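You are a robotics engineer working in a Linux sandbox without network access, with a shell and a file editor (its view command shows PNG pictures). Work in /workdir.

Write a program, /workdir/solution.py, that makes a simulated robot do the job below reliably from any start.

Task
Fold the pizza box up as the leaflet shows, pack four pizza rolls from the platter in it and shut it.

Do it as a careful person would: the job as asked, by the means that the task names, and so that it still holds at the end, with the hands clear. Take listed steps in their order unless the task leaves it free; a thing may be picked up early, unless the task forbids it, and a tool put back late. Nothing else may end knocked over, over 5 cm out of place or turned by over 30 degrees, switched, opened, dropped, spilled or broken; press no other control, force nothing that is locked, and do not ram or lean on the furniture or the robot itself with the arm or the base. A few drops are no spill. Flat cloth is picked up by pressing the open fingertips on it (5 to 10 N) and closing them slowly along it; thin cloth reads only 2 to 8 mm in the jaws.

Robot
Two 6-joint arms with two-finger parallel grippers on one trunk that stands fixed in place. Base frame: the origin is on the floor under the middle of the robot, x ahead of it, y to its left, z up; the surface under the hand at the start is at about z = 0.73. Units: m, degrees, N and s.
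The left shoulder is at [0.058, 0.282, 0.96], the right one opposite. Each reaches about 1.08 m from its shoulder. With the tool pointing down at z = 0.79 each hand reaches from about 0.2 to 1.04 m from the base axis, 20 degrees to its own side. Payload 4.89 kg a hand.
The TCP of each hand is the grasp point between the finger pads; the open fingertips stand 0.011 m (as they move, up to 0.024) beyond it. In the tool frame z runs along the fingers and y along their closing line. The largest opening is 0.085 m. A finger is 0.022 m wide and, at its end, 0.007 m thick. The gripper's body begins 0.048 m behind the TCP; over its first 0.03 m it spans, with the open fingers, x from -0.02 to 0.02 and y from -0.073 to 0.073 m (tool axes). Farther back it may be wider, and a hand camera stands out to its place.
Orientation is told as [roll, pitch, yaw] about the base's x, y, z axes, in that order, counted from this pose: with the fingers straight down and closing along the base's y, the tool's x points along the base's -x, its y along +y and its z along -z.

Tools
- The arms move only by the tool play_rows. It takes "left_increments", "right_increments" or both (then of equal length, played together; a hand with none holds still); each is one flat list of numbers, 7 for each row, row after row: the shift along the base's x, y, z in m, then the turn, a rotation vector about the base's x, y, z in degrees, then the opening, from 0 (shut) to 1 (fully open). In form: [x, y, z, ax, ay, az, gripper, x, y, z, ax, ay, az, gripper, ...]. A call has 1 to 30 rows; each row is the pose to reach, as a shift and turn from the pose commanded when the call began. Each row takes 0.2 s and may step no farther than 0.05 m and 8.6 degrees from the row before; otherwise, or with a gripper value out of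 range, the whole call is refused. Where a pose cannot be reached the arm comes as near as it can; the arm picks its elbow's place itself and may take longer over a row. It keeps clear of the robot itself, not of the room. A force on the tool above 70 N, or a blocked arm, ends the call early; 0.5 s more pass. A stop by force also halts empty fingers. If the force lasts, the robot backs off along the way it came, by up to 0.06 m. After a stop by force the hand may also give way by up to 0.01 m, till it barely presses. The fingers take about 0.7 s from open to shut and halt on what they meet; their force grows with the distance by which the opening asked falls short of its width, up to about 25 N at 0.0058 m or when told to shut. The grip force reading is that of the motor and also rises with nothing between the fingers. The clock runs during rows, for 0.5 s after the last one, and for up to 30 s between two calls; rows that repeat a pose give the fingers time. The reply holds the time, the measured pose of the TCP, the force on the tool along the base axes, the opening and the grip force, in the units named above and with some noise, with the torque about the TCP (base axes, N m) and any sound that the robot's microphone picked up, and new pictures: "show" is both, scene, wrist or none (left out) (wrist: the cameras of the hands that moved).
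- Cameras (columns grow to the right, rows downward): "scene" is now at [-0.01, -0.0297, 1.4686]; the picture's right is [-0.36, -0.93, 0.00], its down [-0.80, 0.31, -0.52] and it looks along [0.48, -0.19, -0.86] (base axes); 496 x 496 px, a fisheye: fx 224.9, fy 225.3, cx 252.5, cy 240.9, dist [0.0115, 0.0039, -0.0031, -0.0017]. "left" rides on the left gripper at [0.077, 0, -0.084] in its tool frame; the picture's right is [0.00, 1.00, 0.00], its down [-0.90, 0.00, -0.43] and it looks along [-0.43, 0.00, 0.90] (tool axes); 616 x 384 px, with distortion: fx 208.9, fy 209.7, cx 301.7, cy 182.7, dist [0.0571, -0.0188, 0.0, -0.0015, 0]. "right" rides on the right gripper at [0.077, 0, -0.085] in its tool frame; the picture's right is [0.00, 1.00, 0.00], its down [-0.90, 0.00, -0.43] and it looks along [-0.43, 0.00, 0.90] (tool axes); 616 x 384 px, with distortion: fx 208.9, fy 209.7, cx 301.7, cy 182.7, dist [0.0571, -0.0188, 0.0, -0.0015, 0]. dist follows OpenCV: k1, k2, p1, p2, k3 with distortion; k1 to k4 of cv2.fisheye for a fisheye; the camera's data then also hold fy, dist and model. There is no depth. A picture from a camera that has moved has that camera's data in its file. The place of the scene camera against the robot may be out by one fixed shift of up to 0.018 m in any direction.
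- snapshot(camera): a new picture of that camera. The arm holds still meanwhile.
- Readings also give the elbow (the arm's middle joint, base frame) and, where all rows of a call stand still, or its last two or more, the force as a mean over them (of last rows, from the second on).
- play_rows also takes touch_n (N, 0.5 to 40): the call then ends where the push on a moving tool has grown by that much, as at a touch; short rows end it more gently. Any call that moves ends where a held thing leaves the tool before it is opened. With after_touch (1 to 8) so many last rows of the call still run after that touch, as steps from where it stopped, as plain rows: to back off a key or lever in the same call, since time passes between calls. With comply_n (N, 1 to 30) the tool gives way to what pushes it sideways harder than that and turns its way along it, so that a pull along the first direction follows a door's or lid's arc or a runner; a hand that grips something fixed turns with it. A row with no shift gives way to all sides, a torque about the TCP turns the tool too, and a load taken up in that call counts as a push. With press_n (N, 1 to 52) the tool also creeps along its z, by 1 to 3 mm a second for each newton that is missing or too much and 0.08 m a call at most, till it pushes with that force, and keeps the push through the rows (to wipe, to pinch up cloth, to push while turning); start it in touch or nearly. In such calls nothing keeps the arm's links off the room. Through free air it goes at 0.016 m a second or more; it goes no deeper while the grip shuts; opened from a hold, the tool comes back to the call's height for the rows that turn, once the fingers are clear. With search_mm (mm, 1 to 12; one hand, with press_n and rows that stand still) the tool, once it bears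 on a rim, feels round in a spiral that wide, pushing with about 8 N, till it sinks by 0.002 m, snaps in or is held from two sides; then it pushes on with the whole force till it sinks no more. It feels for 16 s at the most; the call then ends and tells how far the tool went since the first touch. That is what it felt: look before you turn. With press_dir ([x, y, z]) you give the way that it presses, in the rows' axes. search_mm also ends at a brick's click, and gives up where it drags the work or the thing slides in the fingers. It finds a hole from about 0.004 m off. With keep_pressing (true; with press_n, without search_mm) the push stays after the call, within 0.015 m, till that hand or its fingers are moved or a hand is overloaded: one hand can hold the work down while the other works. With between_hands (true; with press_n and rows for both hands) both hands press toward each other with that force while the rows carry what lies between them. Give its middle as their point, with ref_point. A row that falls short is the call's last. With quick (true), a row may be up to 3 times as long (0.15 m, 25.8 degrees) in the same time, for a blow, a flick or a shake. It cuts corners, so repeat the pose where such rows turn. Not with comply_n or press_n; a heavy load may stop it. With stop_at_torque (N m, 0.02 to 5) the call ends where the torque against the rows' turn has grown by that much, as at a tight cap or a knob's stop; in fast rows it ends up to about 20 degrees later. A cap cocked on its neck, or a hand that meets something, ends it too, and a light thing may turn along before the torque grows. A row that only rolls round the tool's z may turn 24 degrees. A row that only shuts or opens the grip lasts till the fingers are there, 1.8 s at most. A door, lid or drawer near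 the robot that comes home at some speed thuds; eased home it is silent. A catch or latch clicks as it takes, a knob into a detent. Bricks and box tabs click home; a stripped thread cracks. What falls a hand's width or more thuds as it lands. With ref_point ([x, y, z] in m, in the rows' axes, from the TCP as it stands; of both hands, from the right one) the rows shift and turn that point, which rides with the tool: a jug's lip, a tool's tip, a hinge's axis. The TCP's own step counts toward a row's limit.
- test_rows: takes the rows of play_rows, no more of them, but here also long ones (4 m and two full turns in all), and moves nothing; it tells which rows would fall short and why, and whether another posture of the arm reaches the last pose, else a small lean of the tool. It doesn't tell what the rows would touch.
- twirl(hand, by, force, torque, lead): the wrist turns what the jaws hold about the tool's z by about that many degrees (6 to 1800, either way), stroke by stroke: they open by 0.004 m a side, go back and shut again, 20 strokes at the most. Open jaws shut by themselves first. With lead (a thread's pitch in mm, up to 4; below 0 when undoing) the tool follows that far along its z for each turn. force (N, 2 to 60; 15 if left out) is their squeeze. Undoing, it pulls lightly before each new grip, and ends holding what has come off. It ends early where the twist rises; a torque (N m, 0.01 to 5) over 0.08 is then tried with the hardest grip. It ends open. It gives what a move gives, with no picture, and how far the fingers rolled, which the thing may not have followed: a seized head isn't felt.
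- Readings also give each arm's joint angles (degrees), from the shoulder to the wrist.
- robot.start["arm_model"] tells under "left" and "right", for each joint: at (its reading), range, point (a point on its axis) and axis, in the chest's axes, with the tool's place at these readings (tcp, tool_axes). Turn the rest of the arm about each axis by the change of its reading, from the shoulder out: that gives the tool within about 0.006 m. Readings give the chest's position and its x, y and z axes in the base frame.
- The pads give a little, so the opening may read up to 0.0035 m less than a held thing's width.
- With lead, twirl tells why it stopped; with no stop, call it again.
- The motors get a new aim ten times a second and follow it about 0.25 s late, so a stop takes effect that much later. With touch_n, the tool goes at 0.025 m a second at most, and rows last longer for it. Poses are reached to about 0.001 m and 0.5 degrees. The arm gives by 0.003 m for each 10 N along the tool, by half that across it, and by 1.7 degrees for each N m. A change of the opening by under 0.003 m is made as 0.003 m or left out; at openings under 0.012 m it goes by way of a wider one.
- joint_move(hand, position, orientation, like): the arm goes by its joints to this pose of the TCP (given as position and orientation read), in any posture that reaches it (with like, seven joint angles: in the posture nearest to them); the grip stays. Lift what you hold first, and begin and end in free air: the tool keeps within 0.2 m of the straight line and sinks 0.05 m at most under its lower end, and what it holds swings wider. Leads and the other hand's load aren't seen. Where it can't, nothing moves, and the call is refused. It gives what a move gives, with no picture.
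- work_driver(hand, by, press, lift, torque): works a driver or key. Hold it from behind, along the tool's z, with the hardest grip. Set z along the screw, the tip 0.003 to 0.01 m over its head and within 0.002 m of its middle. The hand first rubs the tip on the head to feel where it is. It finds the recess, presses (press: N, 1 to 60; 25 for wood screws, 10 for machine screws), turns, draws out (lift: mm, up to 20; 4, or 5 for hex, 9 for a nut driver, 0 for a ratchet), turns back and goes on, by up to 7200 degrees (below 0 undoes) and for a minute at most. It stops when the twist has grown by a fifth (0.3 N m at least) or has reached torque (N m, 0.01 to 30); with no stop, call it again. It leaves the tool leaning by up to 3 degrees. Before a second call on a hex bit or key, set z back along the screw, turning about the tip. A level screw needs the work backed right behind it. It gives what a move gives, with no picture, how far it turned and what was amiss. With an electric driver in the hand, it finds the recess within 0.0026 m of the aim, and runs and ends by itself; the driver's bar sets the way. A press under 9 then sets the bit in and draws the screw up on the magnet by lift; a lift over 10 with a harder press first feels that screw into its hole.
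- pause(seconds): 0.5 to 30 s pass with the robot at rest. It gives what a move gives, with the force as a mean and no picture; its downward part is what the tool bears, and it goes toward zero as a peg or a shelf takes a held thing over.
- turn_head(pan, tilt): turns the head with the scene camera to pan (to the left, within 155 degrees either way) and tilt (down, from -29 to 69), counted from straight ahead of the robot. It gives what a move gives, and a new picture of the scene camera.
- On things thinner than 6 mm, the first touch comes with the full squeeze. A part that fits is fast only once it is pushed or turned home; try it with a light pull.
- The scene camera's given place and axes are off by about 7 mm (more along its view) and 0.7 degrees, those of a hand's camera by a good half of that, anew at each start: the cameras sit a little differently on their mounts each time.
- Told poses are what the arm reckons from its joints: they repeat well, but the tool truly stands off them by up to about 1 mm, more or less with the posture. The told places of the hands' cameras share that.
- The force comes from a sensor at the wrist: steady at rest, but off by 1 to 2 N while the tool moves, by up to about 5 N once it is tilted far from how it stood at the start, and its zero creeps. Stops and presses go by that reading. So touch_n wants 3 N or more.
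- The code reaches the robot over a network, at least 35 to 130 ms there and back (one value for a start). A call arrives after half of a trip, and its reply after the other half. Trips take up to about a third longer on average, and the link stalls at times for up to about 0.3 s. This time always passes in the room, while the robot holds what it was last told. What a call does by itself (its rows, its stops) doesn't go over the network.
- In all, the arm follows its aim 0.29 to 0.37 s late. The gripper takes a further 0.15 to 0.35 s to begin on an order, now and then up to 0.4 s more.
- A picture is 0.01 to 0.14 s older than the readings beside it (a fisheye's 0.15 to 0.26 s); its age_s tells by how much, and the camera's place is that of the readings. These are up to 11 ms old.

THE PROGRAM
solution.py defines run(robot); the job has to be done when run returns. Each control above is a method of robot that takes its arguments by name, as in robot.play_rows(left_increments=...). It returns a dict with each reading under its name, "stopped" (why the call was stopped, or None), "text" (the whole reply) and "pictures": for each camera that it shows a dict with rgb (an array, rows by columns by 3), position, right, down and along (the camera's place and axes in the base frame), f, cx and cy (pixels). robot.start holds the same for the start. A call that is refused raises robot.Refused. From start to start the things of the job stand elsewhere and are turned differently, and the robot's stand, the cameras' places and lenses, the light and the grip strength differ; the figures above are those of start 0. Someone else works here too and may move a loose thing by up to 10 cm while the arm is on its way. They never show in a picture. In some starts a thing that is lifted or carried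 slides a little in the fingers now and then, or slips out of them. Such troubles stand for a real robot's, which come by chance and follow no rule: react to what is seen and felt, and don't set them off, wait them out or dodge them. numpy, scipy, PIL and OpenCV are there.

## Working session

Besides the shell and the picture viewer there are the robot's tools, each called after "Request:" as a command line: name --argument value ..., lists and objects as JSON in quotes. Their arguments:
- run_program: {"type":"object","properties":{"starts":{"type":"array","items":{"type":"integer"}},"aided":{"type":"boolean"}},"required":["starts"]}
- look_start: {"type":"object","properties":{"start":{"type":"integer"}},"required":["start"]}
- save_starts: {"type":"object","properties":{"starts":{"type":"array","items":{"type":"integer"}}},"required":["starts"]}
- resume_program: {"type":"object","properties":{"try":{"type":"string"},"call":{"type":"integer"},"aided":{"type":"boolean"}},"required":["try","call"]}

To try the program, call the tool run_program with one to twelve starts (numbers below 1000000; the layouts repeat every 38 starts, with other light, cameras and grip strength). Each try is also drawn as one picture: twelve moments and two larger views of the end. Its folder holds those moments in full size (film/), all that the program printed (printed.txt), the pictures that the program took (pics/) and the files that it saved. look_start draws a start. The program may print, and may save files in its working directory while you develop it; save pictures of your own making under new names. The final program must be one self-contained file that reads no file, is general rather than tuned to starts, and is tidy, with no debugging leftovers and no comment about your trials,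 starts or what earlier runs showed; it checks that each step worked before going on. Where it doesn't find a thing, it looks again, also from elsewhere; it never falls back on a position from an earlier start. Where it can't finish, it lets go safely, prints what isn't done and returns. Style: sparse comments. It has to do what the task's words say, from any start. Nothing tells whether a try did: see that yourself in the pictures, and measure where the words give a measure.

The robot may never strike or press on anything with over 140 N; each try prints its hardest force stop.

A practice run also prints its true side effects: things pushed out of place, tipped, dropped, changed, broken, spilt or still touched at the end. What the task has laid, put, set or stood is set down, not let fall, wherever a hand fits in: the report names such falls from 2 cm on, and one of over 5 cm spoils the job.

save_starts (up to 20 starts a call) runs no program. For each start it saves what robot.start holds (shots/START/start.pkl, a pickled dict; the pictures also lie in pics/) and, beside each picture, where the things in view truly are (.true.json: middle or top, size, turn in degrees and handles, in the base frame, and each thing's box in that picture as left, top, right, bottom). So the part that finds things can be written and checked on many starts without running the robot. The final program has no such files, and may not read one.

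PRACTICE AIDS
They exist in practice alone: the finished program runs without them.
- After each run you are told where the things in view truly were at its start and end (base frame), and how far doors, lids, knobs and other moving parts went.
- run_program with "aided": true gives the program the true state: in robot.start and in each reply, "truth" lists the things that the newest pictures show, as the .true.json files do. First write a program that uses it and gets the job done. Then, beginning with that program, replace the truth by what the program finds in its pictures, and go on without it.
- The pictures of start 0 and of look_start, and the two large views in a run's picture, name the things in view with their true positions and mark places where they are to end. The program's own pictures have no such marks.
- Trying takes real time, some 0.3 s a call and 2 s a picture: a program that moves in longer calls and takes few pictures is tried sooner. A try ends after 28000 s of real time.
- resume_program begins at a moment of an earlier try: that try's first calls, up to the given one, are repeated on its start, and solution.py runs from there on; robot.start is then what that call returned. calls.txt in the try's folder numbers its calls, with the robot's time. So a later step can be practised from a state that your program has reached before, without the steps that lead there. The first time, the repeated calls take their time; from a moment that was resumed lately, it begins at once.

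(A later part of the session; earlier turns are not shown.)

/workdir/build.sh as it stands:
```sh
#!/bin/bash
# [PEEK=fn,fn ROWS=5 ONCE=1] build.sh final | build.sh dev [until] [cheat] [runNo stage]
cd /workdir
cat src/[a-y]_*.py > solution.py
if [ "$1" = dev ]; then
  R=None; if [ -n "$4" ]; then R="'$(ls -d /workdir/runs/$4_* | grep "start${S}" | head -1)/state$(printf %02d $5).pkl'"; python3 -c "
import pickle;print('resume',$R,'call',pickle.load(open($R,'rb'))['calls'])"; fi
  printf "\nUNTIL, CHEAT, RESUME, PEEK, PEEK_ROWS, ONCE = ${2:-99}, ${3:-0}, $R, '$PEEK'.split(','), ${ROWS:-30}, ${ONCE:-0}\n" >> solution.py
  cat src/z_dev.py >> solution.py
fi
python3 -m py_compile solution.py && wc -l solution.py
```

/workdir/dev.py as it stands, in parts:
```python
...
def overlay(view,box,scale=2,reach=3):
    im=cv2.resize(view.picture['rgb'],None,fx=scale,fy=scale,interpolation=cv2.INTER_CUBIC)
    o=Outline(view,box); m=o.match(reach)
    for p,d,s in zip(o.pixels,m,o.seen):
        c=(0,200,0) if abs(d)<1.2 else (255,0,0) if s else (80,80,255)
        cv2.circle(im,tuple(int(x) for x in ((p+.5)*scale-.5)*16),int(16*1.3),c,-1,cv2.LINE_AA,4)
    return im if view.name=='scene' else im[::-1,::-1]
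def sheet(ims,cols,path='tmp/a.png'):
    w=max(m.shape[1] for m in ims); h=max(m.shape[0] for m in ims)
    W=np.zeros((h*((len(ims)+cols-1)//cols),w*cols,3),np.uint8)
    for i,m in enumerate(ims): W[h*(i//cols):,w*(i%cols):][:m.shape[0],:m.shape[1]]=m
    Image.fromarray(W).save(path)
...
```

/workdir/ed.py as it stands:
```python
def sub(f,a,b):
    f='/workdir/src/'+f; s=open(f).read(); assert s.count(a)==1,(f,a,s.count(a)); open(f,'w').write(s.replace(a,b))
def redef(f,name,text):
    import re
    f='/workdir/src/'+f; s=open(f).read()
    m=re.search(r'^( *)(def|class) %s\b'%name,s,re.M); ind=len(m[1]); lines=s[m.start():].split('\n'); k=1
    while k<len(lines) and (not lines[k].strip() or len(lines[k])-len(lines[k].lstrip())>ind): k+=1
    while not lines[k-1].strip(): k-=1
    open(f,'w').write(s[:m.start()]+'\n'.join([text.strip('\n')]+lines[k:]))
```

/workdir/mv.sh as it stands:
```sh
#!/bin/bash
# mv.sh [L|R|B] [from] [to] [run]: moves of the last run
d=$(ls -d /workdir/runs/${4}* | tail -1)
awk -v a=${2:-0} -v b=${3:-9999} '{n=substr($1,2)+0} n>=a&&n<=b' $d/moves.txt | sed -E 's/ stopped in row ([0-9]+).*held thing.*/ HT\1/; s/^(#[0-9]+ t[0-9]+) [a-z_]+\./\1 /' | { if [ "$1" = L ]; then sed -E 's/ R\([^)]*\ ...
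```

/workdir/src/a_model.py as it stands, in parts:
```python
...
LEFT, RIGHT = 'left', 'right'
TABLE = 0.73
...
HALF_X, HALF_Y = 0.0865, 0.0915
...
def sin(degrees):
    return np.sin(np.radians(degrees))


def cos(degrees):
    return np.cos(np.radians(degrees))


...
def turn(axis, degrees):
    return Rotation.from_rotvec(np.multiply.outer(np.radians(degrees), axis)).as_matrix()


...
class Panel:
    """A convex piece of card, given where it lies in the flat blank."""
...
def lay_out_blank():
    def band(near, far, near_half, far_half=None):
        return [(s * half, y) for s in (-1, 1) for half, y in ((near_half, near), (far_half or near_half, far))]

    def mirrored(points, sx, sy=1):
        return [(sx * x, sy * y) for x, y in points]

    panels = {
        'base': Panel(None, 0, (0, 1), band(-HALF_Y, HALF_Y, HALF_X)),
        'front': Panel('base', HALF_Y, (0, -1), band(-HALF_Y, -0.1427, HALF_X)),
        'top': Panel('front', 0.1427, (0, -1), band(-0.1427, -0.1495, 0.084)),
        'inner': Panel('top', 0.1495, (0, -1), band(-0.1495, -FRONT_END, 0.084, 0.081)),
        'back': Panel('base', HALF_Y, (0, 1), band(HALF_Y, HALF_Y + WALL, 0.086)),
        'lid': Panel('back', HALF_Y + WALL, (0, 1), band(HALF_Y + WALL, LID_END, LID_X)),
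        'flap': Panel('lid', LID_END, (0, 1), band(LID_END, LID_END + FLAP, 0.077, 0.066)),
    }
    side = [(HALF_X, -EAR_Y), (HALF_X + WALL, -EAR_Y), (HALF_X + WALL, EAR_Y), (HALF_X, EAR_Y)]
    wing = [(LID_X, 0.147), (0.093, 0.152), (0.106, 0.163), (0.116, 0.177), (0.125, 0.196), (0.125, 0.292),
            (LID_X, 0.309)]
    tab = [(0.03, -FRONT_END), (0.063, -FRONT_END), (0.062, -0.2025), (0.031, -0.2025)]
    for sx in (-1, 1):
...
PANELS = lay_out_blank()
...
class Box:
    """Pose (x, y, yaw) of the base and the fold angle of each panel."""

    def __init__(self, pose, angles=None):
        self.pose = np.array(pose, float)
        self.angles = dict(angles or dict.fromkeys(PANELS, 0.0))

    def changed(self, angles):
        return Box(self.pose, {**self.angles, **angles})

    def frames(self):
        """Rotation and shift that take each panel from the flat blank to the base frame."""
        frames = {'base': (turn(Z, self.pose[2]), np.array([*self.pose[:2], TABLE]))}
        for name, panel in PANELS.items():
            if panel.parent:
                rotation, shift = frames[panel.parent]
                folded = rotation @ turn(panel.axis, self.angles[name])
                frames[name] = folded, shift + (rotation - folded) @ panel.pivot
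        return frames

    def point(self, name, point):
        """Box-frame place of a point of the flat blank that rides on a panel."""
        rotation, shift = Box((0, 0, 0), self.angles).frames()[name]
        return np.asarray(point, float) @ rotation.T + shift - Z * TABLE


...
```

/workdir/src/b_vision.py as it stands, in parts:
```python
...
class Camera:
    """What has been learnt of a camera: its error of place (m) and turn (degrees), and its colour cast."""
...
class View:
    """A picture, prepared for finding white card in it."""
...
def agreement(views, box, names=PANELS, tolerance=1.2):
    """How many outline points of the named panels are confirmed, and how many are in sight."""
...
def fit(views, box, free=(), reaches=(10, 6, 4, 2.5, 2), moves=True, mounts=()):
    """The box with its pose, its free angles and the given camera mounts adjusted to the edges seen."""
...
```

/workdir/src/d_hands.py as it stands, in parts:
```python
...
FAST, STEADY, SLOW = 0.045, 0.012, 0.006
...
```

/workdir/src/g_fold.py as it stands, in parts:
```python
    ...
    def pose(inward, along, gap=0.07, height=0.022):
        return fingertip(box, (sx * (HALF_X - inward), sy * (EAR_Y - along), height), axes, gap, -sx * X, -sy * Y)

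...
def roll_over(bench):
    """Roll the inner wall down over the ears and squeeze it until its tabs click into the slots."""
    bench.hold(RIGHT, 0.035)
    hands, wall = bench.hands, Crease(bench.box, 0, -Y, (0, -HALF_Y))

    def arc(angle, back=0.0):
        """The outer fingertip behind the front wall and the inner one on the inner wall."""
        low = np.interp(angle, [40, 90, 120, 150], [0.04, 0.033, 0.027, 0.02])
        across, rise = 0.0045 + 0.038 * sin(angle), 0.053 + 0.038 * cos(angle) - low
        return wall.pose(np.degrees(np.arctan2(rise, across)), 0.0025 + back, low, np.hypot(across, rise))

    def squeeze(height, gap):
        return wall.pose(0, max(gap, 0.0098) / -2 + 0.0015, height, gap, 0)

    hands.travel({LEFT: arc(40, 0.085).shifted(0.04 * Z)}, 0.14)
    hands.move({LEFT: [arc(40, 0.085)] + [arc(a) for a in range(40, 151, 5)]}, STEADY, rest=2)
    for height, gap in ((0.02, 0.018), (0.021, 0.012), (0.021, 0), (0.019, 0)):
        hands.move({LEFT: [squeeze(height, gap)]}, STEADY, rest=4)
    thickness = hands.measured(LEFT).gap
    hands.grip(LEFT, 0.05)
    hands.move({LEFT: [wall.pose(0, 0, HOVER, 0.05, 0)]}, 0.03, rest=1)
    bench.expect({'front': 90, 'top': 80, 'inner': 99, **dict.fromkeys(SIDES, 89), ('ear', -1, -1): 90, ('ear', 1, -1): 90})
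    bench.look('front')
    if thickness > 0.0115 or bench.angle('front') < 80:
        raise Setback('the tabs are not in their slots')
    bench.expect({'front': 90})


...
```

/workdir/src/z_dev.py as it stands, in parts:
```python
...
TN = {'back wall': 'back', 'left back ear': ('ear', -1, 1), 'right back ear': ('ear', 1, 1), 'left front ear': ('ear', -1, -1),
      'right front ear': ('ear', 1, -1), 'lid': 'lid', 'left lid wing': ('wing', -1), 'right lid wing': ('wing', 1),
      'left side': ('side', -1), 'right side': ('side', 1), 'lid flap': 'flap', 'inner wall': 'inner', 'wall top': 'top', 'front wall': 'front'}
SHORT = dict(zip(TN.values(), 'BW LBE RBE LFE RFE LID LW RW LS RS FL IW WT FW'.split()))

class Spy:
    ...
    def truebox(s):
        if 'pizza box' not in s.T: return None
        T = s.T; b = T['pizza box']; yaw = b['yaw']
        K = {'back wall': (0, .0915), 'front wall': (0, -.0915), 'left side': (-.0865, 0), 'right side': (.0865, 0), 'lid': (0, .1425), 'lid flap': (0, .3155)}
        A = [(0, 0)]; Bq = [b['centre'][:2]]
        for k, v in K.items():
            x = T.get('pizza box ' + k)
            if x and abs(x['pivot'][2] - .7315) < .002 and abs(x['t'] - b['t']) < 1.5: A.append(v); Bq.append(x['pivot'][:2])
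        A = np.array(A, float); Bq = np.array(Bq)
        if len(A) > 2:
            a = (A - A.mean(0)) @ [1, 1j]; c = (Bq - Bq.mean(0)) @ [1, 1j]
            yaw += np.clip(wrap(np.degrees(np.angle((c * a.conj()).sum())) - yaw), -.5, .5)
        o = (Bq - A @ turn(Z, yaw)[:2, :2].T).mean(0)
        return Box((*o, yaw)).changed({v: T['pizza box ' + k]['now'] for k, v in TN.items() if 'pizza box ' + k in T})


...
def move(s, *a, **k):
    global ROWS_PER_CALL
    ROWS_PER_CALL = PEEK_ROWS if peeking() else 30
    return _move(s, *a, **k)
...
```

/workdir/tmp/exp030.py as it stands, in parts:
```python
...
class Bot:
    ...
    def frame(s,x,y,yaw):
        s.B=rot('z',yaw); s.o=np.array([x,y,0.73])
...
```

Request:
resume_program --try "039_start25" --call 111 --aided true

```text
start 25: the program ran to its end; ended at 258 s after 16 calls; force stops 0; side effects: none; picture: runs/040_start25/film.png
truly, at the start (base frame, m): pizza box middle [0.645, -0.137, 0.731], turned 144.0 degrees; pizza roll middle [0.817, 0.108, 0.745], turned 124.0 degrees; pizza box inside top [0.644, -0.138, 0.733], turned 144.0 degrees; pizza roll middle [0.866, 0.176, 0.745], turned 54.0 degrees; pizza roll middle [0.941, 0.122, 0.745], turned -166.0 degrees; pizza roll middle [0.892, 0.054, 0.745], turned -96.0 degrees; pizza box back wall middle [0.576, -0.231, 0.731], turned to -0.0 degrees (shut 90.0, open 0.0); pizza box left back ear middle [0.667, -0.297, 0.731], turned to 0.0 degrees (shut 90.0, open 0.0); pizza box lid middle [0.51, -0.322, 0.731], turned to 0.0 degrees (shut 90.0, open 0.0); pizza box left lid wing middle [0.59, -0.385, 0.731], turned to 0.0 degrees (shut 90.0, open 0.0); pizza box left side middle [0.736, -0.203, 0.731], turned to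 0.0 degrees (shut 90.0, open 0.0); pizza box right back ear middle [0.486, -0.165, 0.731], turned to 0.0 degrees (shut 90.0, open 0.0); pizza box right lid wing middle [0.426, -0.264, 0.731], turned to 0.0 degrees (shut 90.0, open 0.0); pizza box right side middle [0.555, -0.07, 0.731], turned to 0.0 degrees (shut 90.0, open 0.0); pizza box lid flap middle [0.446, -0.408, 0.731], turned to 0.0 degrees (shut 90.0, open 0.0); pizza box leaflet middle [0.91, -0.307, 0.863], turned -118.0 degrees
truly, at the end (base frame, m): pizza box middle [0.633, -0.099, 0.732], turned 151.0 degrees; pizza roll middle [0.817, 0.108, 0.745], turned 124.0 degrees; pizza box inside top [0.633, -0.1, 0.733], turned 151.0 degrees; pizza roll middle [0.866, 0.176, 0.745], turned 54.0 degrees; pizza roll middle [0.941, 0.122, 0.745], turned -166.0 degrees; pizza roll middle [0.892, 0.054, 0.745], turned -96.0 degrees; pizza box inner wall middle [0.682, -0.012, 0.79], turned to 40.3 degrees (shut 90.0, open 0.0); pizza box wall top middle [0.693, 0.008, 0.774], turned to 59.0 degrees (shut 90.0, open 0.0); pizza box front wall middle [0.686, -0.004, 0.751], turned to 50.9 degrees (shut 90.0, open 0.0); pizza box right back ear middle [0.538, -0.148, 0.759], turned to 87.6 degrees (shut 90.0, open 0.0); pizza box left back ear middle [0.642, -0.205, 0.758], turned to 89.5 degrees (shut 90.0, open 0.0); pizza box right front ear middle [0.625, 0.008, 0.759], turned to 88.2 degrees (shut 90.0, open 0.0); pizza box left front ear middle [0.728, -0.049, 0.759], turned to 88.4 degrees (shut 90.0, open 0.0); pizza box back wall middle [0.576, -0.201, 0.731], turned to -0.0 degrees (shut 90.0, open 0.0); pizza box lid middle [0.522, -0.299, 0.731], turned to -0.0 degrees (shut 90.0, open 0.0); pizza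 box left lid wing middle [0.609, -0.352, 0.732], turned to 0.0 degrees (shut 90.0, open 0.0)
truly, parts that move: pizza box back wall turns from 90 (shut) to 0 (open) degrees: -0 at the start, -0 to -0 on the way, -0 at the end; pizza box left back ear turns from 90 (shut) to 0 (open) degrees: 0 at the start, -27.9 to 151.4 on the way, 89.5 at the end; pizza box lid turns from 90 (shut) to 0 (open) degrees: 0 at the start, 0 to 0 on the way, -0 at the end; pizza box left lid wing turns from 90 (shut) to 0 (open) degrees: 0 at the start, 0 to 0 on the way, 0 at the end; pizza box left side turns from 90 (shut) to 0 (open) degrees: 0 at the start, 0 to 146.8 on the way, 86.9 at the end; pizza box right back ear turns from 90 (shut) to 0 (open) degrees: 0 at the start, -27.9 to 149.8 on the way, 87.6 at the end; pizza box right lid wing turns from 90 (shut) to 0 (open) degrees: 0 at the start, 0 to 0 on the way, 0 at the end; pizza box right side turns from 90 (shut) to 0 (open) degrees: 0 at the start, 0 to 146.6 on the way, 86.8 at the end
[8] #111 t222 roll the front wall over [  0.634  -0.1   150.902]
  #124 t249 roll_over LOST IW=99/40 WT=80/59 FW=90/51 BAD 0.9s
roll the front wall over: the tabs are not in their slots
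Not done: roll the front wall over
```

```bash
cd /workdir && ./mv.sh L 111 200 040
```

```text
#112 t225 travel L(0.5 -164.2 100.5) F(-1.1 -0.4 -0.4) g51.2
#113 t228 roll_over L(-0.4 -101.4 61.3) F(-0.7 -1.4 -0.5) g51.2 box(0 -1 0) LBE=90 RBE=88 LFE=91 RFE=89 LS=82 RS=82 IW=4 WT=65 FW=62
#114 t231 roll_over L(-0.8 -73.8 48.3) F(-1.2 -2.2 1.1) g48.8 box(0 -1 0) LFE=94 RFE=94 LS=86 RS=86 IW=10 WT=75 FW=87
#115 t234 roll_over L(-1.1 -77.2 30.4) F(1.3 0.3 2.6) g34.0 box(0 -1 0) LFE=91 RFE=91 LS=91 RS=91 IW=32 WT=97 FW=88 HT10
#116 t237 roll_over L(-1.3 -82.4 23.3) F(0.6 -0.3 6.7) g23.6 box(0 -1 0) LFE=90 RFE=90 IW=55
#117 t238 roll_over L(-1.3 -83.9 22.2) F(-1.0 1.2 5.8) g20.8 box(0 -1 0) IW=62
#118 t240 roll_over L(-1.4 -84.1 22.3) F(-4.0 6.4 1.4) g19.6 box(1 -1 -0) IW=67 WT=94
#119 t242 roll_over L(-1.3 -84.3 22.5) F(-1.3 9.0 1.8) g19.6 box(1 -2 0) IW=68
#120 t244 roll_over L(-1.1 -85.0 22.7) F(0.8 9.3 10.9) g19.2 box(1 -2 0) IW=70 WT=92
#121 t247 grip L(-1.0 -85.2 26.1) F(0.7 1.1 0.6) g50.4 box(1 -2 0) IW=50 WT=87 FW=87
#122 t249 roll_over L(-0.1 -91.8 119.8) F(-0.2 0.2 -0.2) g50.4 box(1 -2 0) LFE=88 RFE=88 LS=87 RS=87 IW=40 WT=59 FW=51
#125 t252 let_go L(-1.8 -90.4 119.1) F(-0.2 0.3 -0.1) g50.4 HT4
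#126 t253 let_go L(-1.7 -90.3 119.2) F(-0.3 0.3 0.1) g50.4
#127 t258 travel L(1.2 -139.8 170.2) F(-0.4 0.1 -0.1) g50.0
```

```bash
cd /workdir && python3 - <<'E'
from ed import *
sub('g_fold.py',"""        low = np.interp(angle, [40, 90, 120, 150], [0.04, 0.033, 0.027, 0.02])
        across, rise = 0.0045 + 0.038 * sin(angle), 0.053 + 0.038 * cos(angle) - low
""","""        low = np.interp(angle, [40, 90, 120, 150], [0.04, 0.033, 0.023, 0.01])
        radius = np.interp(angle, [100, 150], [0.038, 0.049])
        across, rise = 0.0045 + radius * sin(angle), 0.053 + radius * cos(angle) - low
""")
sub('g_fold.py',"""    def squeeze(height, gap):
        return wall.pose(0, max(gap, 0.0098) / -2 + 0.0015, height, gap, 0)
""","""    def squeeze(height, gap, lean=0):
        return wall.pose(lean, max(gap, 0.0098) / -2 + 0.0015, height, gap, 0)
""")
sub('g_fold.py',"""    for height, gap in ((0.02, 0.018), (0.021, 0.012), (0.021, 0), (0.019, 0)):
        hands.move({LEFT: [squeeze(height, gap)]}, STEADY, rest=4)
""","""    for height, gap, lean in ((0.012, 0.024, 0), (0.0125, 0.019, 0), (0.0125, 0.014, 2), (0.0125, 0, 3), (0.011, 0, 0)):
        hands.move({LEFT: [squeeze(height, gap, lean)]}, STEADY, rest=4)
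""")
E
PEEK=roll_over,raise_back,raise_lid ROWS=10 ONCE=1 ./build.sh dev 14 1 039 8
```

```text
resume /workdir/runs/039_start25/state08.pkl call 111
1285 solution.py
```

Request:
resume_program --try "039_start25" --call 111 --aided true

```text
start 25: the program ran to its end; ended at 440 s after 105 calls; force stops 0; side effects: pizza box flap is still touched; picture: runs/041_start25/film.png
truly, at the start (base frame, m): pizza box middle [0.645, -0.137, 0.731], turned 144.0 degrees; pizza roll middle [0.817, 0.108, 0.745], turned 124.0 degrees; pizza box inside top [0.644, -0.138, 0.733], turned 144.0 degrees; pizza roll middle [0.866, 0.176, 0.745], turned 54.0 degrees; pizza roll middle [0.941, 0.122, 0.745], turned -166.0 degrees; pizza roll middle [0.892, 0.054, 0.745], turned -96.0 degrees; pizza box back wall middle [0.576, -0.231, 0.731], turned to -0.0 degrees (shut 90.0, open 0.0); pizza box left back ear middle [0.667, -0.297, 0.731], turned to 0.0 degrees (shut 90.0, open 0.0); pizza box lid middle [0.51, -0.322, 0.731], turned to 0.0 degrees (shut 90.0, open 0.0); pizza box left lid wing middle [0.59, -0.385, 0.731], turned to 0.0 degrees (shut 90.0, open 0.0); pizza box left side middle [0.736, -0.203, 0.731], turned to 0.0 degrees (shut 90.0, open 0.0); pizza box right back ear middle [0.486, -0.165, 0.731], turned to 0.0 degrees (shut 90.0, open 0.0); pizza box right lid wing middle [0.426, -0.264, 0.731], turned to 0.0 degrees (shut 90.0, open 0.0); pizza box right side middle [0.555, -0.07, 0.731], turned to 0.0 degrees (shut 90.0, open 0.0); pizza box lid flap middle [0.446, -0.408, 0.731], turned to 0.0 degrees (shut 90.0, open 0.0); pizza box leaflet middle [0.91, -0.307, 0.863], turned -118.0 degrees
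truly, at the end (base frame, m): pizza box middle [0.648, -0.029, 0.731], turned 159.0 degrees; pizza roll middle [0.817, 0.108, 0.745], turned 124.0 degrees; pizza box inside top [0.647, -0.031, 0.733], turned 159.0 degrees; pizza roll middle [0.866, 0.176, 0.745], turned 54.0 degrees; pizza roll middle [0.941, 0.122, 0.745], turned -166.0 degrees; pizza roll middle [0.892, 0.054, 0.745], turned -96.0 degrees; pizza box lid flap middle [0.567, -0.241, 0.894], turned to 119.7 degrees (shut 90.0, open 0.0); pizza box lid middle [0.58, -0.207, 0.825], turned to 16.9 degrees (shut 90.0, open 0.0); pizza box right lid wing middle [0.499, -0.165, 0.839], turned to 64.3 degrees (shut 90.0, open 0.0); pizza box left lid wing middle [0.669, -0.229, 0.839], turned to 65.1 degrees (shut 90.0, open 0.0); pizza box wall top middle [0.679, 0.054, 0.783], turned to 80.6 degrees (shut 90.0, open 0.0); pizza box inner wall middle [0.678, 0.05, 0.758], turned to 98.5 degrees (shut 90.0, open 0.0); pizza box front wall middle [0.68, 0.057, 0.757], turned to 89.5 degrees (shut 90.0, open 0.0); pizza box left side middle [0.729, -0.06, 0.757], turned to 89.8 degrees (shut 90.0, open 0.0); pizza box back wall middle [0.608, -0.135, 0.745], turned to 32.6 degrees (shut 90.0, open 0.0); pizza box right back ear middle [0.562, -0.092, 0.757], turned to 87.4 degrees (shut 90.0, open 0.0)
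truly, parts that move: pizza box back wall turns from 90 (shut) to 0 (open) degrees: -0 at the start, -0 to 89.3 on the way, 32.6 at the end; pizza box left back ear turns from 90 (shut) to 0 (open) degrees: 0 at the start, 0 to 89.6 on the way, 89.5 at the end; pizza box lid turns from 90 (shut) to 0 (open) degrees: 0 at the start, -1 to 39.3 on the way, 16.9 at the end; pizza box left lid wing turns from 90 (shut) to 0 (open) degrees: 0 at the start, 0 to 113.8 on the way, 65.1 at the end; pizza box left side turns from 90 (shut) to 0 (open) degrees: 0 at the start, 0 to 91 on the way, 89.8 at the end; pizza box right back ear turns from 90 (shut) to 0 (open) degrees: 0 at the start, 0 to 87.6 on the way, 87.4 at the end; pizza box right lid wing turns from 90 (shut) to 0 (open) degrees: 0 at the start, 0 to 112.7 on the way, 64.3 at the end; pizza box right side turns from 90 (shut) to 0 (open) degrees: 0 at the start, 0 to 90.6 on the way, 89.7 at the end
[8] #111 t222 roll the front wall over [  0.634  -0.1   150.902]
   #122 roll_over.grip heard: click, click
  #125 t250 roll_over 82/143 err -1.6 -0.4 -0.3 FW=100/90 BAD 0.4s
[9] #125 t250 raise the back wall [  0.634  -0.098 150.994]
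  #130 t259 hold 221/251 err -1.5 0.5 0.1 0.1s
  #134 t263 hold 130/162 err -1.0 0.5 0.1 0.1s
  #156 t310 hold LOST BW=0/5 FL=50/86 BAD 0.3s
  #160 t314 hold LOST tilt5 LID=-1/5 BAD 0.3s
  #163 t318 raise_back LOST tilt5 LID=5/0 FL=85/49 BAD 0.5s
[10] #163 t318 fold the flap [  0.635  -0.099 150.912]
  #169 t337 fold LOST tilt5 FL=95/103 BAD 0.7s
[11] #169 t337 fold the left wing [  0.635  -0.099 150.912]
  #180 t365 fold LOST tilt5 LW=62/65 BAD 0.6s
[12] #180 t365 fold the right wing [  0.635  -0.099 150.912]
  #191 t391 fold LOST tilt5 RW=62/64 BAD 0.4s
[13] #191 t391 raise the lid [  0.635  -0.099 151.326]
  #195 t397 hold 194/234 err -1.2 0.0 -0.0 0.1s
  #199 t401 hold 106/144 err -1.0 0.2 0.0 0.1s
  #201 t401 raise_lid 105/141 err -0.9 0.2 0.0 BW=5/5 0.3s
  #214 t432 raise_lid LOST BW=41/5 LID=18/18 FL=103/96 BAD 1.0s
raise the lid: the lid does not stay up
Not done: raise the lid
```

```bash
cd /workdir && ./mv.sh L 111 126
```

```text
#112 t225 travel L(0.4 -164.3 100.6) F(-1.1 -0.4 -0.4) g51.2
#113 t228 roll_over L(-0.4 -101.2 61.4) F(-0.8 -1.4 -0.5) g51.2 box(0 -1 -0) LBE=90 RBE=88 LFE=91 RFE=89 LS=82 RS=82 IW=4 WT=65 FW=62
#114 t231 roll_over L(-0.7 -73.7 48.2) F(-1.6 -1.2 1.2) g48.8 box(0 -1 -0) LFE=94 RFE=93 LS=86 RS=86 IW=10 WT=75 FW=87
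#115 t235 roll_over L(-0.7 -74.3 23.6) F(0.7 1.3 4.2) g38.8 box(0 -1 -0) LFE=92 RFE=92 LS=91 RS=91 IW=33 WT=98 FW=90
#116 t237 roll_over L(-0.7 -79.4 12.3) F(1.5 0.7 2.6) g28.4 box(0 -1 -0) RFE=90 IW=56 HT6
#117 t239 roll_over L(-0.5 -81.0 11.9) F(-2.2 -0.8 1.4) g25.2 box(0 -1 0) LFE=90 IW=60
#118 t240 roll_over L(-0.8 -82.1 12.3) F(-1.5 2.6 0.5) g23.6 box(0 -1 0) IW=66 WT=95
#119 t242 roll_over L(-0.5 -84.1 12.6) F(-4.1 5.1 0.2) g20.0 box(1 -1 -0) IW=82 WT=83
#120 t244 roll_over L(-0.6 -88.6 12.8) F(-3.2 2.0 1.1) g10.8 box(1 -1 0) LS=90 IW=108 WT=70
#121 t246 roll_over L(-0.6 -89.4 12.6) F(0.3 -1.9 4.7) g9.2 box(1 -1 0) WT=72
#122 t249 grip L(-0.2 -88.9 15.9) F(-0.2 0.3 0.2) g50.4 box(1 -1 0) IW=99 WT=80 heard: click, click
#123 t250 roll_over L(-0.2 -91.8 119.9) F(0.1 0.4 0.1) g50.4 box(1 -1 0)
#126 t252 let_go L(-1.8 -90.5 119.1) F(0.2 0.5 0.1) g50.4 HT4
```

```bash
cd /workdir
./mv.sh B 126 216 | cut -c1-230
```

```text
#126 t252 let_go L(-1.8 -90.5 119.1) F(0.2 0.5 0.1) g50.4 R(0.5 34.5 29.7) F(0.5 -0.9 0.6) g40.0 HT4
#127 t254 let_go L(-1.8 -90.5 119.1) F(0.2 0.6 -0.1) g50.4 R(-1.2 34.2 45.8) F(0.5 -0.9 0.2) g40.0
#128 t259 travel L(-0.1 -30.2 89.6) F(-0.2 -0.2 0.0) g40.4 R(0.5 280.2 120.4) F(0.5 -1.3 0.5) g50.0
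#131 t261 hold L(-0.0 -30.5 11.6) F(-0.6 -0.4 -0.2) g40.0 R(1.1 279.2 120.3) F(0.8 -0.6 0.6) g50.0
#132 t263 hold L(-0.8 -30.5 6.5) F(4.1 0.4 26.1) g42.0 R(1.5 279.4 120.7) F(0.6 -0.7 0.3) g50.0
#135 t268 travel L(-1.8 -30.4 6.4) F(5.9 0.7 35.5) g42.8 R(-0.4 339.9 66.5) F(0.1 -0.2 0.4) g50.0
#136 t270 prise L(-1.8 -30.4 6.4) F(5.7 0.8 35.1) g42.8 R(0.4 340.1 9.2) F(0.2 -0.4 0.0) g50.0 box(1 -1 -0)
#137 t271 prise L(-1.8 -30.4 6.4) F(5.4 0.7 35.0) g42.8 R(-0.4 339.7 2.3) F(1.6 0.4 8.8) g50.4 box(1 -1 -0)
#138 t274 prise L(-2.1 -30.8 6.3) F(5.1 -0.3 34.7) g42.8 R(-1.0 331.3 3.1) F(0.2 14.1 0.7) g51.6 box(1 -1 -0)
#139 t276 prise L(-2.3 -31.8 6.4) F(4.0 -2.9 34.3) g42.4 R(-1.2 328.0 33.8) F(-0.0 14.9 2.2) g52.0 box(0 -2 0) LID=3 FL=15
#140 t278 prise L(-2.3 -31.8 6.4) F(3.9 -2.5 34.6) g42.4 R(-1.1 319.6 44.6) F(0.2 5.9 2.4) g50.8 box(0 -2 -0) LID=-0 FL=46
#141 t279 prise L(-2.3 -31.8 6.4) F(3.8 -2.6 34.8) g42.4 R(-0.2 343.9 42.6) F(0.7 -1.2 0.7) g50.0 box(0 -2 -0) FL=19
#142 t282 bend L(-2.3 -31.8 6.4) F(3.9 -2.4 34.5) g42.4 R(-0.7 313.7 36.2) F(0.3 1.5 0.5) g50.0 box(0 -2 0) LID=4 FL=32
#143 t285 bend L(-2.3 -31.8 6.4) F(3.8 -2.7 34.4) g42.4 R(0.1 289.3 32.1) F(1.2 8.3 1.7) g51.2 box(0 -2 0) LID=5 FL=80
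#144 t286 wait L(-2.3 -31.8 6.4) F(3.6 -2.7 34.5) g42.4 R(-0.0 289.3 32.1) F(0.6 8.2 1.5) g51.2
#145 t290 raise_back L(-2.4 -31.9 6.4) F(3.7 -2.1 34.7) g42.4 R(-0.5 313.4 23.7) F(0.4 -5.9 0.0) g2.8 box(0 -2 0) LID=4 FL=85
#146 t292 raise_back L(-2.6 -30.0 7.1) F(3.7 2.5 36.4) g42.8 R(0.3 257.0 164.0) F(-1.1 -9.5 -9.8) g3.2 box(-0 -0 -0) LID=7 FL=53
#147 t295 raise_back L(-3.0 -30.1 8.8) F(3.9 2.9 37.6) g42.8 R(-0.3 123.7 242.6) F(-2.6 -0.3 -10.2) g3.2 box(-0 -0 -0) BW=73 FL=24
#148 t297 raise_back L(-2.8 -30.4 9.1) F(2.5 1.9 36.8) g42.8 R(-0.4 61.3 244.8) F(-2.7 2.2 -9.8) g3.2 box(-1 -0 -0) BW=89 LID=6 FL=11
#149 t300 raise_back L(-3.2 -30.4 8.6) F(3.6 0.9 36.5) g42.8 R(-0.1 210.6 209.6) F(0.8 -7.0 -10.5) g2.8 box(-1 -0 -0) LID=2 FL=43
#150 t302 raise_back L(-2.9 -29.4 6.4) F(3.3 5.7 35.2) g42.4 R(-0.5 302.9 88.9) F(0.9 -9.2 -2.1) g2.8 box(-1 1 -0) LID=-0 FL=72
#151 t304 raise_back L(-2.9 -29.4 6.4) F(3.2 5.2 34.6) g42.4 R(-0.9 315.8 27.3) F(-1.1 2.6 1.3) g2.8 box(-1 1 -0) FL=87
#152 t306 let_go L(-0.2 -30.0 27.5) F(-0.1 -0.0 -0.1) g40.4 R(-0.8 314.6 29.9) F(0.7 0.5 0.9) g2.8 HT4
#153 t308 let_go L(-2.3 -29.5 45.4) F(0.1 -0.6 -0.5) g40.4 R(-0.8 314.4 30.1) F(0.2 -0.2 1.0) g2.8
#154 t310 travel L(-0.5 180.7 90.2) F(-0.7 -0.4 0.3) g40.4 R(-0.9 314.6 30.1) F(0.4 0.2 0.5) g2.8
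#157 t313 hold L(-0.0 179.2 12.2) F(-0.9 -0.2 0.9) g40.4 R(-1.0 314.7 29.9) F(0.2 -0.1 -0.1) g2.8
#158 t314 hold L(-0.9 179.4 8.7) F(6.7 -0.6 29.1) g42.8 R(-0.9 314.8 28.7) F(-3.0 0.2 -3.9) g2.8
#161 t318 raise_back L(-1.0 179.2 6.2) F(5.8 -1.7 34.7) g42.8 R(0.2 315.0 127.7) F(0.4 -0.1 -0.1) g70.8 box(-0 -0 0) BW=5 FL=49
#164 t321 travel L(-0.7 179.4 6.2) F(5.6 -1.8 34.2) g42.8 R(0.7 328.5 87.2) F(0.8 -0.5 1.3) g49.6
#165 t326 bend L(-0.6 179.5 6.3) F(5.2 -1.6 34.1) g42.8 R(-0.9 262.3 8.5) F(3.9 2.7 11.4) g50.4
#166 t335 wait L(-0.7 179.4 6.3) F(5.1 -1.5 34.1) g42.8 R(-1.0 262.3 8.4) F(3.4 2.7 11.7) g50.4
#167 t337 fold L(-0.7 179.4 6.2) F(5.4 -1.6 34.4) g42.8 R(-0.8 306.4 122.0) F(0.3 -0.2 0.2) g49.6
#170 t342 travel L(-0.8 179.4 6.2) F(5.5 -1.4 34.3) g42.8 R(-107.3 245.1 66.4) F(0.5 -0.2 0.3) g49.6
#171 t344 prise L(-0.8 179.4 6.2) F(5.4 -1.5 34.5) g42.8 R(-107.0 244.8 8.7) F(0.7 0.3 0.2) g49.6
#172 t346 prise L(-0.8 179.4 6.3) F(4.8 -1.4 34.2) g42.8 R(-108.2 244.4 2.0) F(0.1 -0.5 6.8) g50.0
#173 t348 prise L(-0.8 179.4 6.2) F(5.7 -1.4 34.4) g42.8 R(-99.1 244.5 3.8) F(-12.0 -0.9 -0.2) g51.2
#174 t352 prise L(-0.8 179.4 6.2) F(5.4 -1.6 34.4) g42.8 R(-88.4 244.9 44.5) F(-7.7 -1.0 2.2) g50.8
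#175 t353 prise L(-0.8 179.4 6.2) F(5.8 -1.5 34.7) g42.8 R(-111.5 245.2 43.1) F(1.2 -0.9 0.0) g49.6
#176 t358 bend L(-0.8 179.4 6.2) F(5.2 -1.5 34.3) g42.8 R(-45.8 245.0 31.6) F(-3.5 1.1 3.9) g50.4
#177 t362 wait L(-0.8 179.4 6.2) F(5.5 -1.4 34.4) g42.8 R(-45.6 245.0 31.5) F(-2.9 1.0 3.9) g50.4
#178 t365 fold L(-0.8 179.4 6.2) F(5.2 -1.5 34.4) g42.8 R(-90.3 245.1 122.6) F(0.6 -0.0 0.0) g49.6
#181 t368 travel L(-0.8 179.5 6.2) F(4.6 -1.2 36.6) g42.8 R(106.6 244.5 66.7) F(0.3 0.2 0.5) g49.6
#182 t370 prise L(-0.8 179.4 6.3) F(5.5 0.3 36.2) g42.8 R(107.0 246.3 8.5) F(0.1 0.7 0.8) g49.6
#183 t372 prise L(-0.8 179.4 6.3) F(5.3 0.5 36.3) g42.8 R(107.7 245.9 2.0) F(2.1 0.9 11.0) g50.4
#184 t374 prise L(-0.8 179.5 6.3) F(5.0 0.6 36.1) g42.8 R(98.4 245.6 2.2) F(11.3 -2.4 3.5) g51.2
#185 t378 prise L(-1.3 179.3 6.6) F(2.8 0.4 35.5) g42.4 R(88.0 245.6 43.0) F(11.7 -0.9 4.3) g51.2
#186 t379 prise L(-1.2 179.3 6.6) F(3.2 -0.0 35.6) g42.4 R(111.0 245.8 43.0) F(-0.3 0.3 -0.1) g49.6
#187 t384 bend L(-1.3 179.3 6.6) F(3.3 0.5 35.5) g42.4 R(45.1 245.0 29.8) F(5.6 -0.8 2.0) g50.4
#188 t388 wait L(-1.3 179.3 6.6) F(3.3 0.4 35.6) g42.4 R(44.8 245.0 29.7) F(4.7 -1.0 1.7) g50.4
#189 t391 fold L(-1.3 179.3 6.6) F(3.4 -0.0 35.6) g42.4 R(90.7 245.4 122.0) F(0.3 0.2 0.2) g49.6
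#192 t393 let_go L(2.1 179.4 28.0) F(-0.1 -0.3 -0.1) g40.4 R(91.5 244.3 121.4) F(0.4 0.3 0.4) g49.6 HT5
#193 t397 travel L(0.3 -39.9 90.5) F(-0.1 -0.5 0.1) g40.4 R(0.3 280.5 119.1) F(0.9 -0.4 0.1) g49.6
#196 t400 hold L(-0.4 -40.4 11.1) F(-0.4 -0.5 0.2) g40.4 R(1.2 280.5 119.1) F(0.6 -0.7 0.1) g49.6
#197 t401 hold L(-1.3 -40.6 6.4) F(4.9 0.5 26.5) g42.0 R(1.5 280.8 119.9) F(1.0 -0.3 -0.2) g49.6
#202 t407 travel L(-2.0 -40.8 6.3) F(6.1 0.9 35.1) g42.8 R(-0.7 287.1 105.6) F(1.2 -0.6 1.1) g85.2
#203 t409 raise_lid L(-2.1 -40.8 6.3) F(5.9 1.2 34.5) g42.8 R(0.3 269.6 48.3) F(0.8 -0.9 0.5) g85.2 box(1 -0 -0) LW=65 RW=64 FL=103
#204 t412 raise_lid L(-2.1 -40.8 6.3) F(5.5 1.0 34.9) g42.8 R(0.5 244.0 121.8) F(1.0 -0.6 0.5) g85.2 box(1 -0 -0)
#205 t415 raise_lid L(-2.1 -40.6 6.3) F(5.6 1.0 34.8) g42.8 R(0.7 195.2 182.6) F(1.2 -0.3 0.5) g85.2 box(1 -0 -0) LID=3
#206 t416 raise_lid L(-2.1 -40.6 6.3) F(5.5 1.3 34.6) g42.8 R(0.4 170.1 201.6) F(0.6 0.1 0.6) g85.2 box(0 -0 -0) LID=4
#207 t419 raise_lid L(-2.1 -40.6 6.2) F(5.1 1.2 34.9) g42.4 R(0.6 17.6 223.7) F(0.5 0.6 0.5) g85.2 box(0 -1 -0) LID=14
#208 t421 raise_lid L(-2.2 -40.6 6.2) F(4.8 0.8 34.9) g42.4 R(0.1 -39.5 193.6) F(0.3 0.1 2.3) g85.2 box(0 -1 -0) LID=39 FL=96
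#209 t425 wait L(-2.2 -40.6 6.2) F(4.8 0.9 34.7) g42.4 R(0.2 -39.4 193.6) F(0.6 0.6 2.4) g85.2
#210 t428 raise_lid L(-2.3 -40.7 6.2) F(5.2 0.5 35.2) g42.4 R(0.6 94.8 236.0) F(1.2 -1.2 0.7) g85.2 box(0 -1 -0) LID=23
#211 t430 raise_lid L(-2.3 -40.7 6.2) F(4.9 0.8 34.9) g42.4 R(0.4 209.2 176.3) F(0.8 -0.7 1.0) g85.2 box(0 -1 -0) LID=18
#212 t432 raise_lid L(-2.3 -40.7 6.2) F(5.1 0.4 34.9) g42.4 R(0.9 257.5 274.3) F(0.9 -0.6 0.5) g85.2 box(0 -1 -0)
#215 t434 let_go L(-0.4 -39.6 28.4) F(-0.1 -0.5 -0.3) g40.4 R(-0.2 257.6 274.2) F(1.1 -0.6 0.3) g85.2 HT5
#216 t440 travel L(0.0 -139.6 169.8) F(-0.1 0.0 -0.2) g50.4 R(1.1 140.4 170.2) F(0.6 0.1 0.4) g50.4
```

View /workdir/runs/041_start25/film.png

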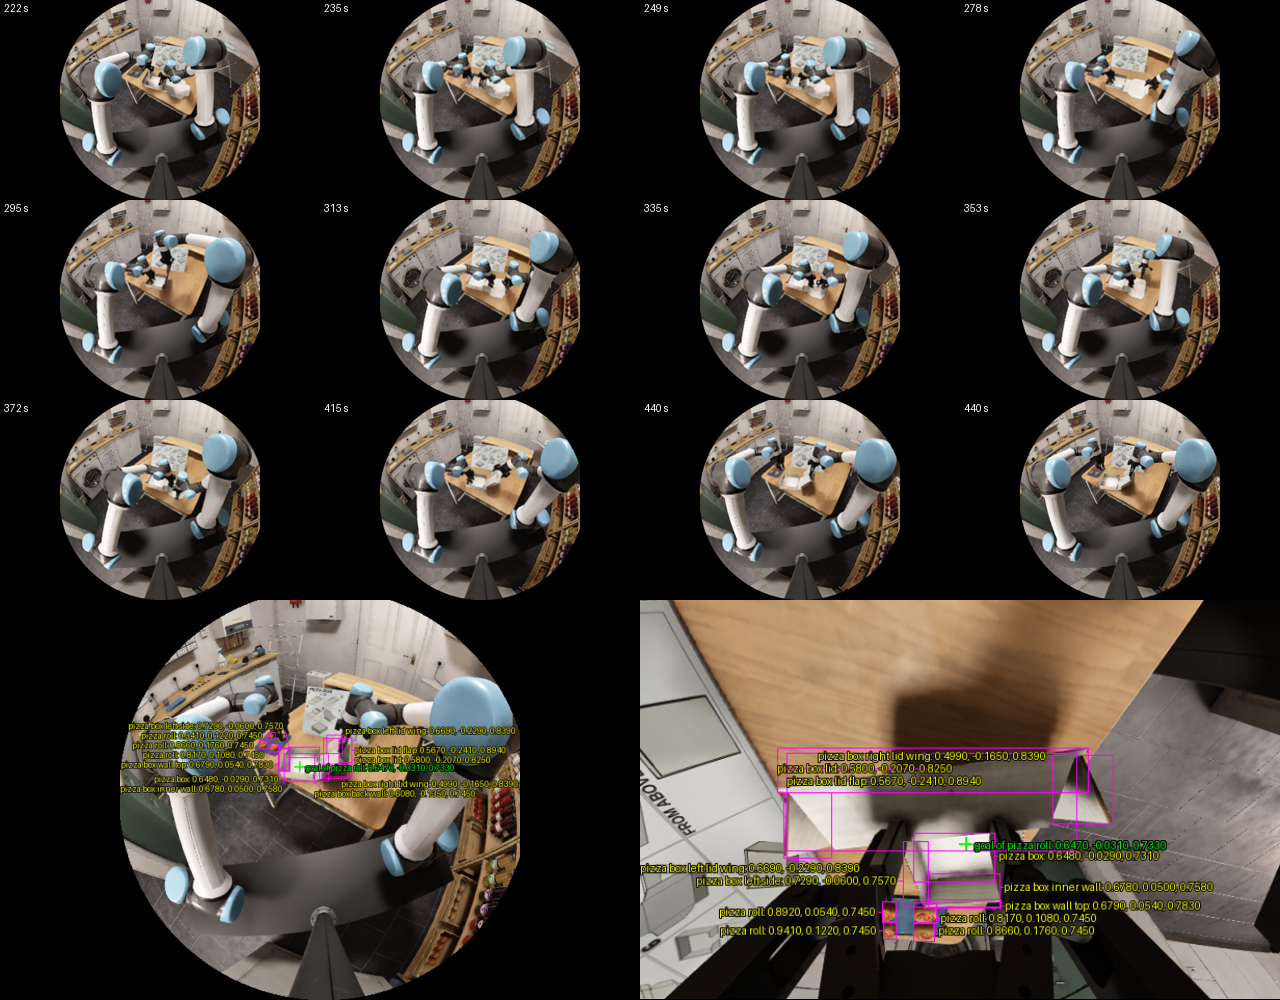

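```bash
cd /workdir && python3 - <<'E'
from ed import *
sub('a_model.py',"""        'base': Panel(None, 0, (0, 1), band(-HALF_Y, HALF_Y, HALF_X)),""","""        'base': Panel(None, -HALF_Y, (0, -1), band(-HALF_Y, HALF_Y, HALF_X)),""")
sub('a_model.py',"""        'back': Panel('base', HALF_Y,""","""        'back': Panel(None, HALF_Y,""")
sub('a_model.py','''    """Pose (x, y, yaw) of the base and the fold angle of each panel."""''','''    """Pose (x, y, yaw) and the fold angle of each panel; base and back wall count from the table."""''')
redef('a_model.py','frames','''
    def frames(self):
        """Rotation and shift that take each panel from the flat blank to the base frame."""
        frames, flat = {}, (turn(Z, self.pose[2]), np.array([*self.pose[:2], TABLE]))
        for name, panel in PANELS.items():
            rotation, shift = frames.get(panel.parent, flat)
            folded = rotation @ turn(panel.axis, self.angles[name])
            frames[name] = folded, shift + (rotation - folded) @ panel.pivot
        return frames
''')
sub('z_dev.py',"""        return Box((*o, yaw)).changed({v: T['pizza box ' + k]['now'] for k, v in TN.items() if 'pizza box ' + k in T})""",
"""        box = Box((*o, yaw)).changed({v: T['pizza box ' + k]['now'] for k, v in TN.items() if 'pizza box ' + k in T})
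        box.fresh = [v for k, v in TN.items() if 'pizza box ' + k in T and abs(T['pizza box ' + k]['t'] - s.t) < .9]
        if b.get('tilt'): box.angles['base'] = b['tilt']; box.angles['back'] -= b['tilt']
        return box""")
sub('z_dev.py',"""SHORT = dict(zip(TN.values(), 'BW LBE RBE LFE RFE LID LW RW LS RS FL IW WT FW'.split()))""","""SHORT = dict(zip([*TN.values(), 'base'], 'BW LBE RBE LFE RFE LID LW RW LS RS FL IW WT FW TILT'.split()))""")
E
cat >> dev.py <<'E'
SHORT=dict(zip(['back',('ear',-1,1),('ear',1,1),('ear',-1,-1),('ear',1,-1),'lid',('wing',-1),('wing',1),('side',-1),('side',1),'flap','inner','top','front','base'],'BW LBE RBE LFE RFE LID LW RW LS RS FL IW WT FW TILT'.split()))
LONG={v:k for k,v in SHORT.items()}
def load(f):
    if not f.endswith('pkl'):
        r,n=f.split('/'); f=glob.glob('/workdir/runs/%s_*/look%03d.pkl'%(r,int(n)))[0]
    d=pickle.load(open(f,'rb')); views=[]
    for name,pic,mount,tint in d['pics']:
        c=Camera(name); c.mount=mount; c.tint=tint; views.append(View(c,pic))
    mk=lambda b:b and Box(b['pose'],b['angles'])
    d['views']=views; d['fresh']=d['true'] and d['true'].get('fresh'); d['prior']=mk(d['prior']); d['true']=mk(d['true']); return d
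def ang(b,ref=None,thr=3): return ' '.join('%s=%.0f'%(SHORT[n],b.angles[n])+('/%.0f'%ref.angles[n] if ref else '') for n in SHORT if abs(b.angles[n]-(ref.angles[n] if ref else 0))>thr)
E
python3 - <<'E'
from dev import *
for f in sorted(glob.glob('runs/039*/look*.pkl')+glob.glob('runs/041*/look*.pkl')+glob.glob('runs/034*/look*.pkl')):
    d=load(f); t=d['true']
    print(f[5:8],f[-7:-4],d['who'],[SHORT[n] for n in d['names']],ang(d['prior'],t), [agreement([v],fit(d['views'],t,reaches=(4,3,2)),tolerance=1.5) for v in d['views']])
E
```

```text
034 004 survey []  [(257, 276), (28, 297)]
034 007 slide_to_workplace []  [(132, 171), (6, 131)]
034 014 slide_to_workplace []  [(160, 208), (11, 171)]
034 029 hold []  [(127, 139), (179, 181)]
034 033 hold []  [(39, 60), (136, 138)]
034 044 fold ['LS'] LBE=0/-12 LFE=-0/-12 LS=83/86 [(25, 42), (150, 156)]
034 055 fold ['RS'] RBE=0/-12 RFE=0/-12 RS=83/86 [(19, 36), (105, 116)]
034 062 fold_ear ['LS', 'LBE'] LS=86/82 [(16, 37), (136, 140)]
034 069 fold_ear ['RS', 'RBE'] RS=86/83 [(16, 38), (126, 135)]
034 073 hold []  [(102, 148), (108, 121)]
034 077 hold []  [(111, 126), (54, 81)]
034 084 fold_ear ['LS', 'LFE'] LFE=87/91 [(115, 137), (52, 86)]
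034 091 fold_ear ['RS', 'RFE']  [(118, 152), (43, 76)]
034 106 raise_front ['FW', 'WT'] IW=4/12 WT=46/37 [(58, 110), (25, 62)]
034 115 hold [] IW=12/21 WT=37/50 FW=48/53 [(59, 60), (88, 103)]
034 118 hold []  [(66, 70), (94, 108)]
034 122 hold []  [(47, 50), (41, 66)]
034 130 roll_over ['FW'] IW=99/36 WT=80/50 FW=90/53 [(90, 107), (44, 64)]
034 135 hold []  [(56, 59), (96, 107)]
034 139 hold []  [(35, 36), (46, 64)]
034 148 roll_over ['FW'] IW=99/52 WT=80/50 FW=90/53 [(86, 94), (32, 68)]
039 111 raise_front ['FW', 'WT'] WT=42/46 [(61, 107), (34, 62)]
039 127 roll_over ['FW'] IW=99/41 WT=80/59 FW=90/51 [(89, 108), (36, 65)]
041 125 roll_over ['FW']  [(43, 49), (37, 57)]
041 130 hold []  [(114, 136), (114, 115)]
041 134 hold []  [(23, 52), (108, 110)]
041 156 hold [] BW=0/5 FL=50/86 [(94, 100), (29, 39)]
041 160 hold [] LID=-1/5 [(6, 51), (8, 32)]
041 163 raise_back ['FL'] LID=5/0 FL=85/49 [(2, 50), (41, 97)]
041 169 fold ['FL'] FL=95/103 [(2, 50), (24, 123)]
041 180 fold ['LW']  [(4, 47), (25, 104)]
041 191 fold ['RW']  [(3, 38), (40, 138)]
041 195 hold []  [(79, 139), (57, 95)]
041 199 hold []  [(24, 53), (53, 90)]
041 201 raise_lid ['BW']  [(28, 52), (54, 89)]
041 214 raise_lid ['BW', 'LID'] BW=41/5 FL=103/96 [(30, 51), (27, 152)]
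```

```bash
cd /workdir && python3 - <<'E'
from dev import *
ims=[]
for k in ['039/111','041/125','041/199']:
    d=load(k); b=fit(d['views'],d['true'],reaches=(4,3,2))
    ims+=[overlay(v,b,1.5) for v in d['views']]
sheet(ims,2)
E
```

```text
(no output)
```

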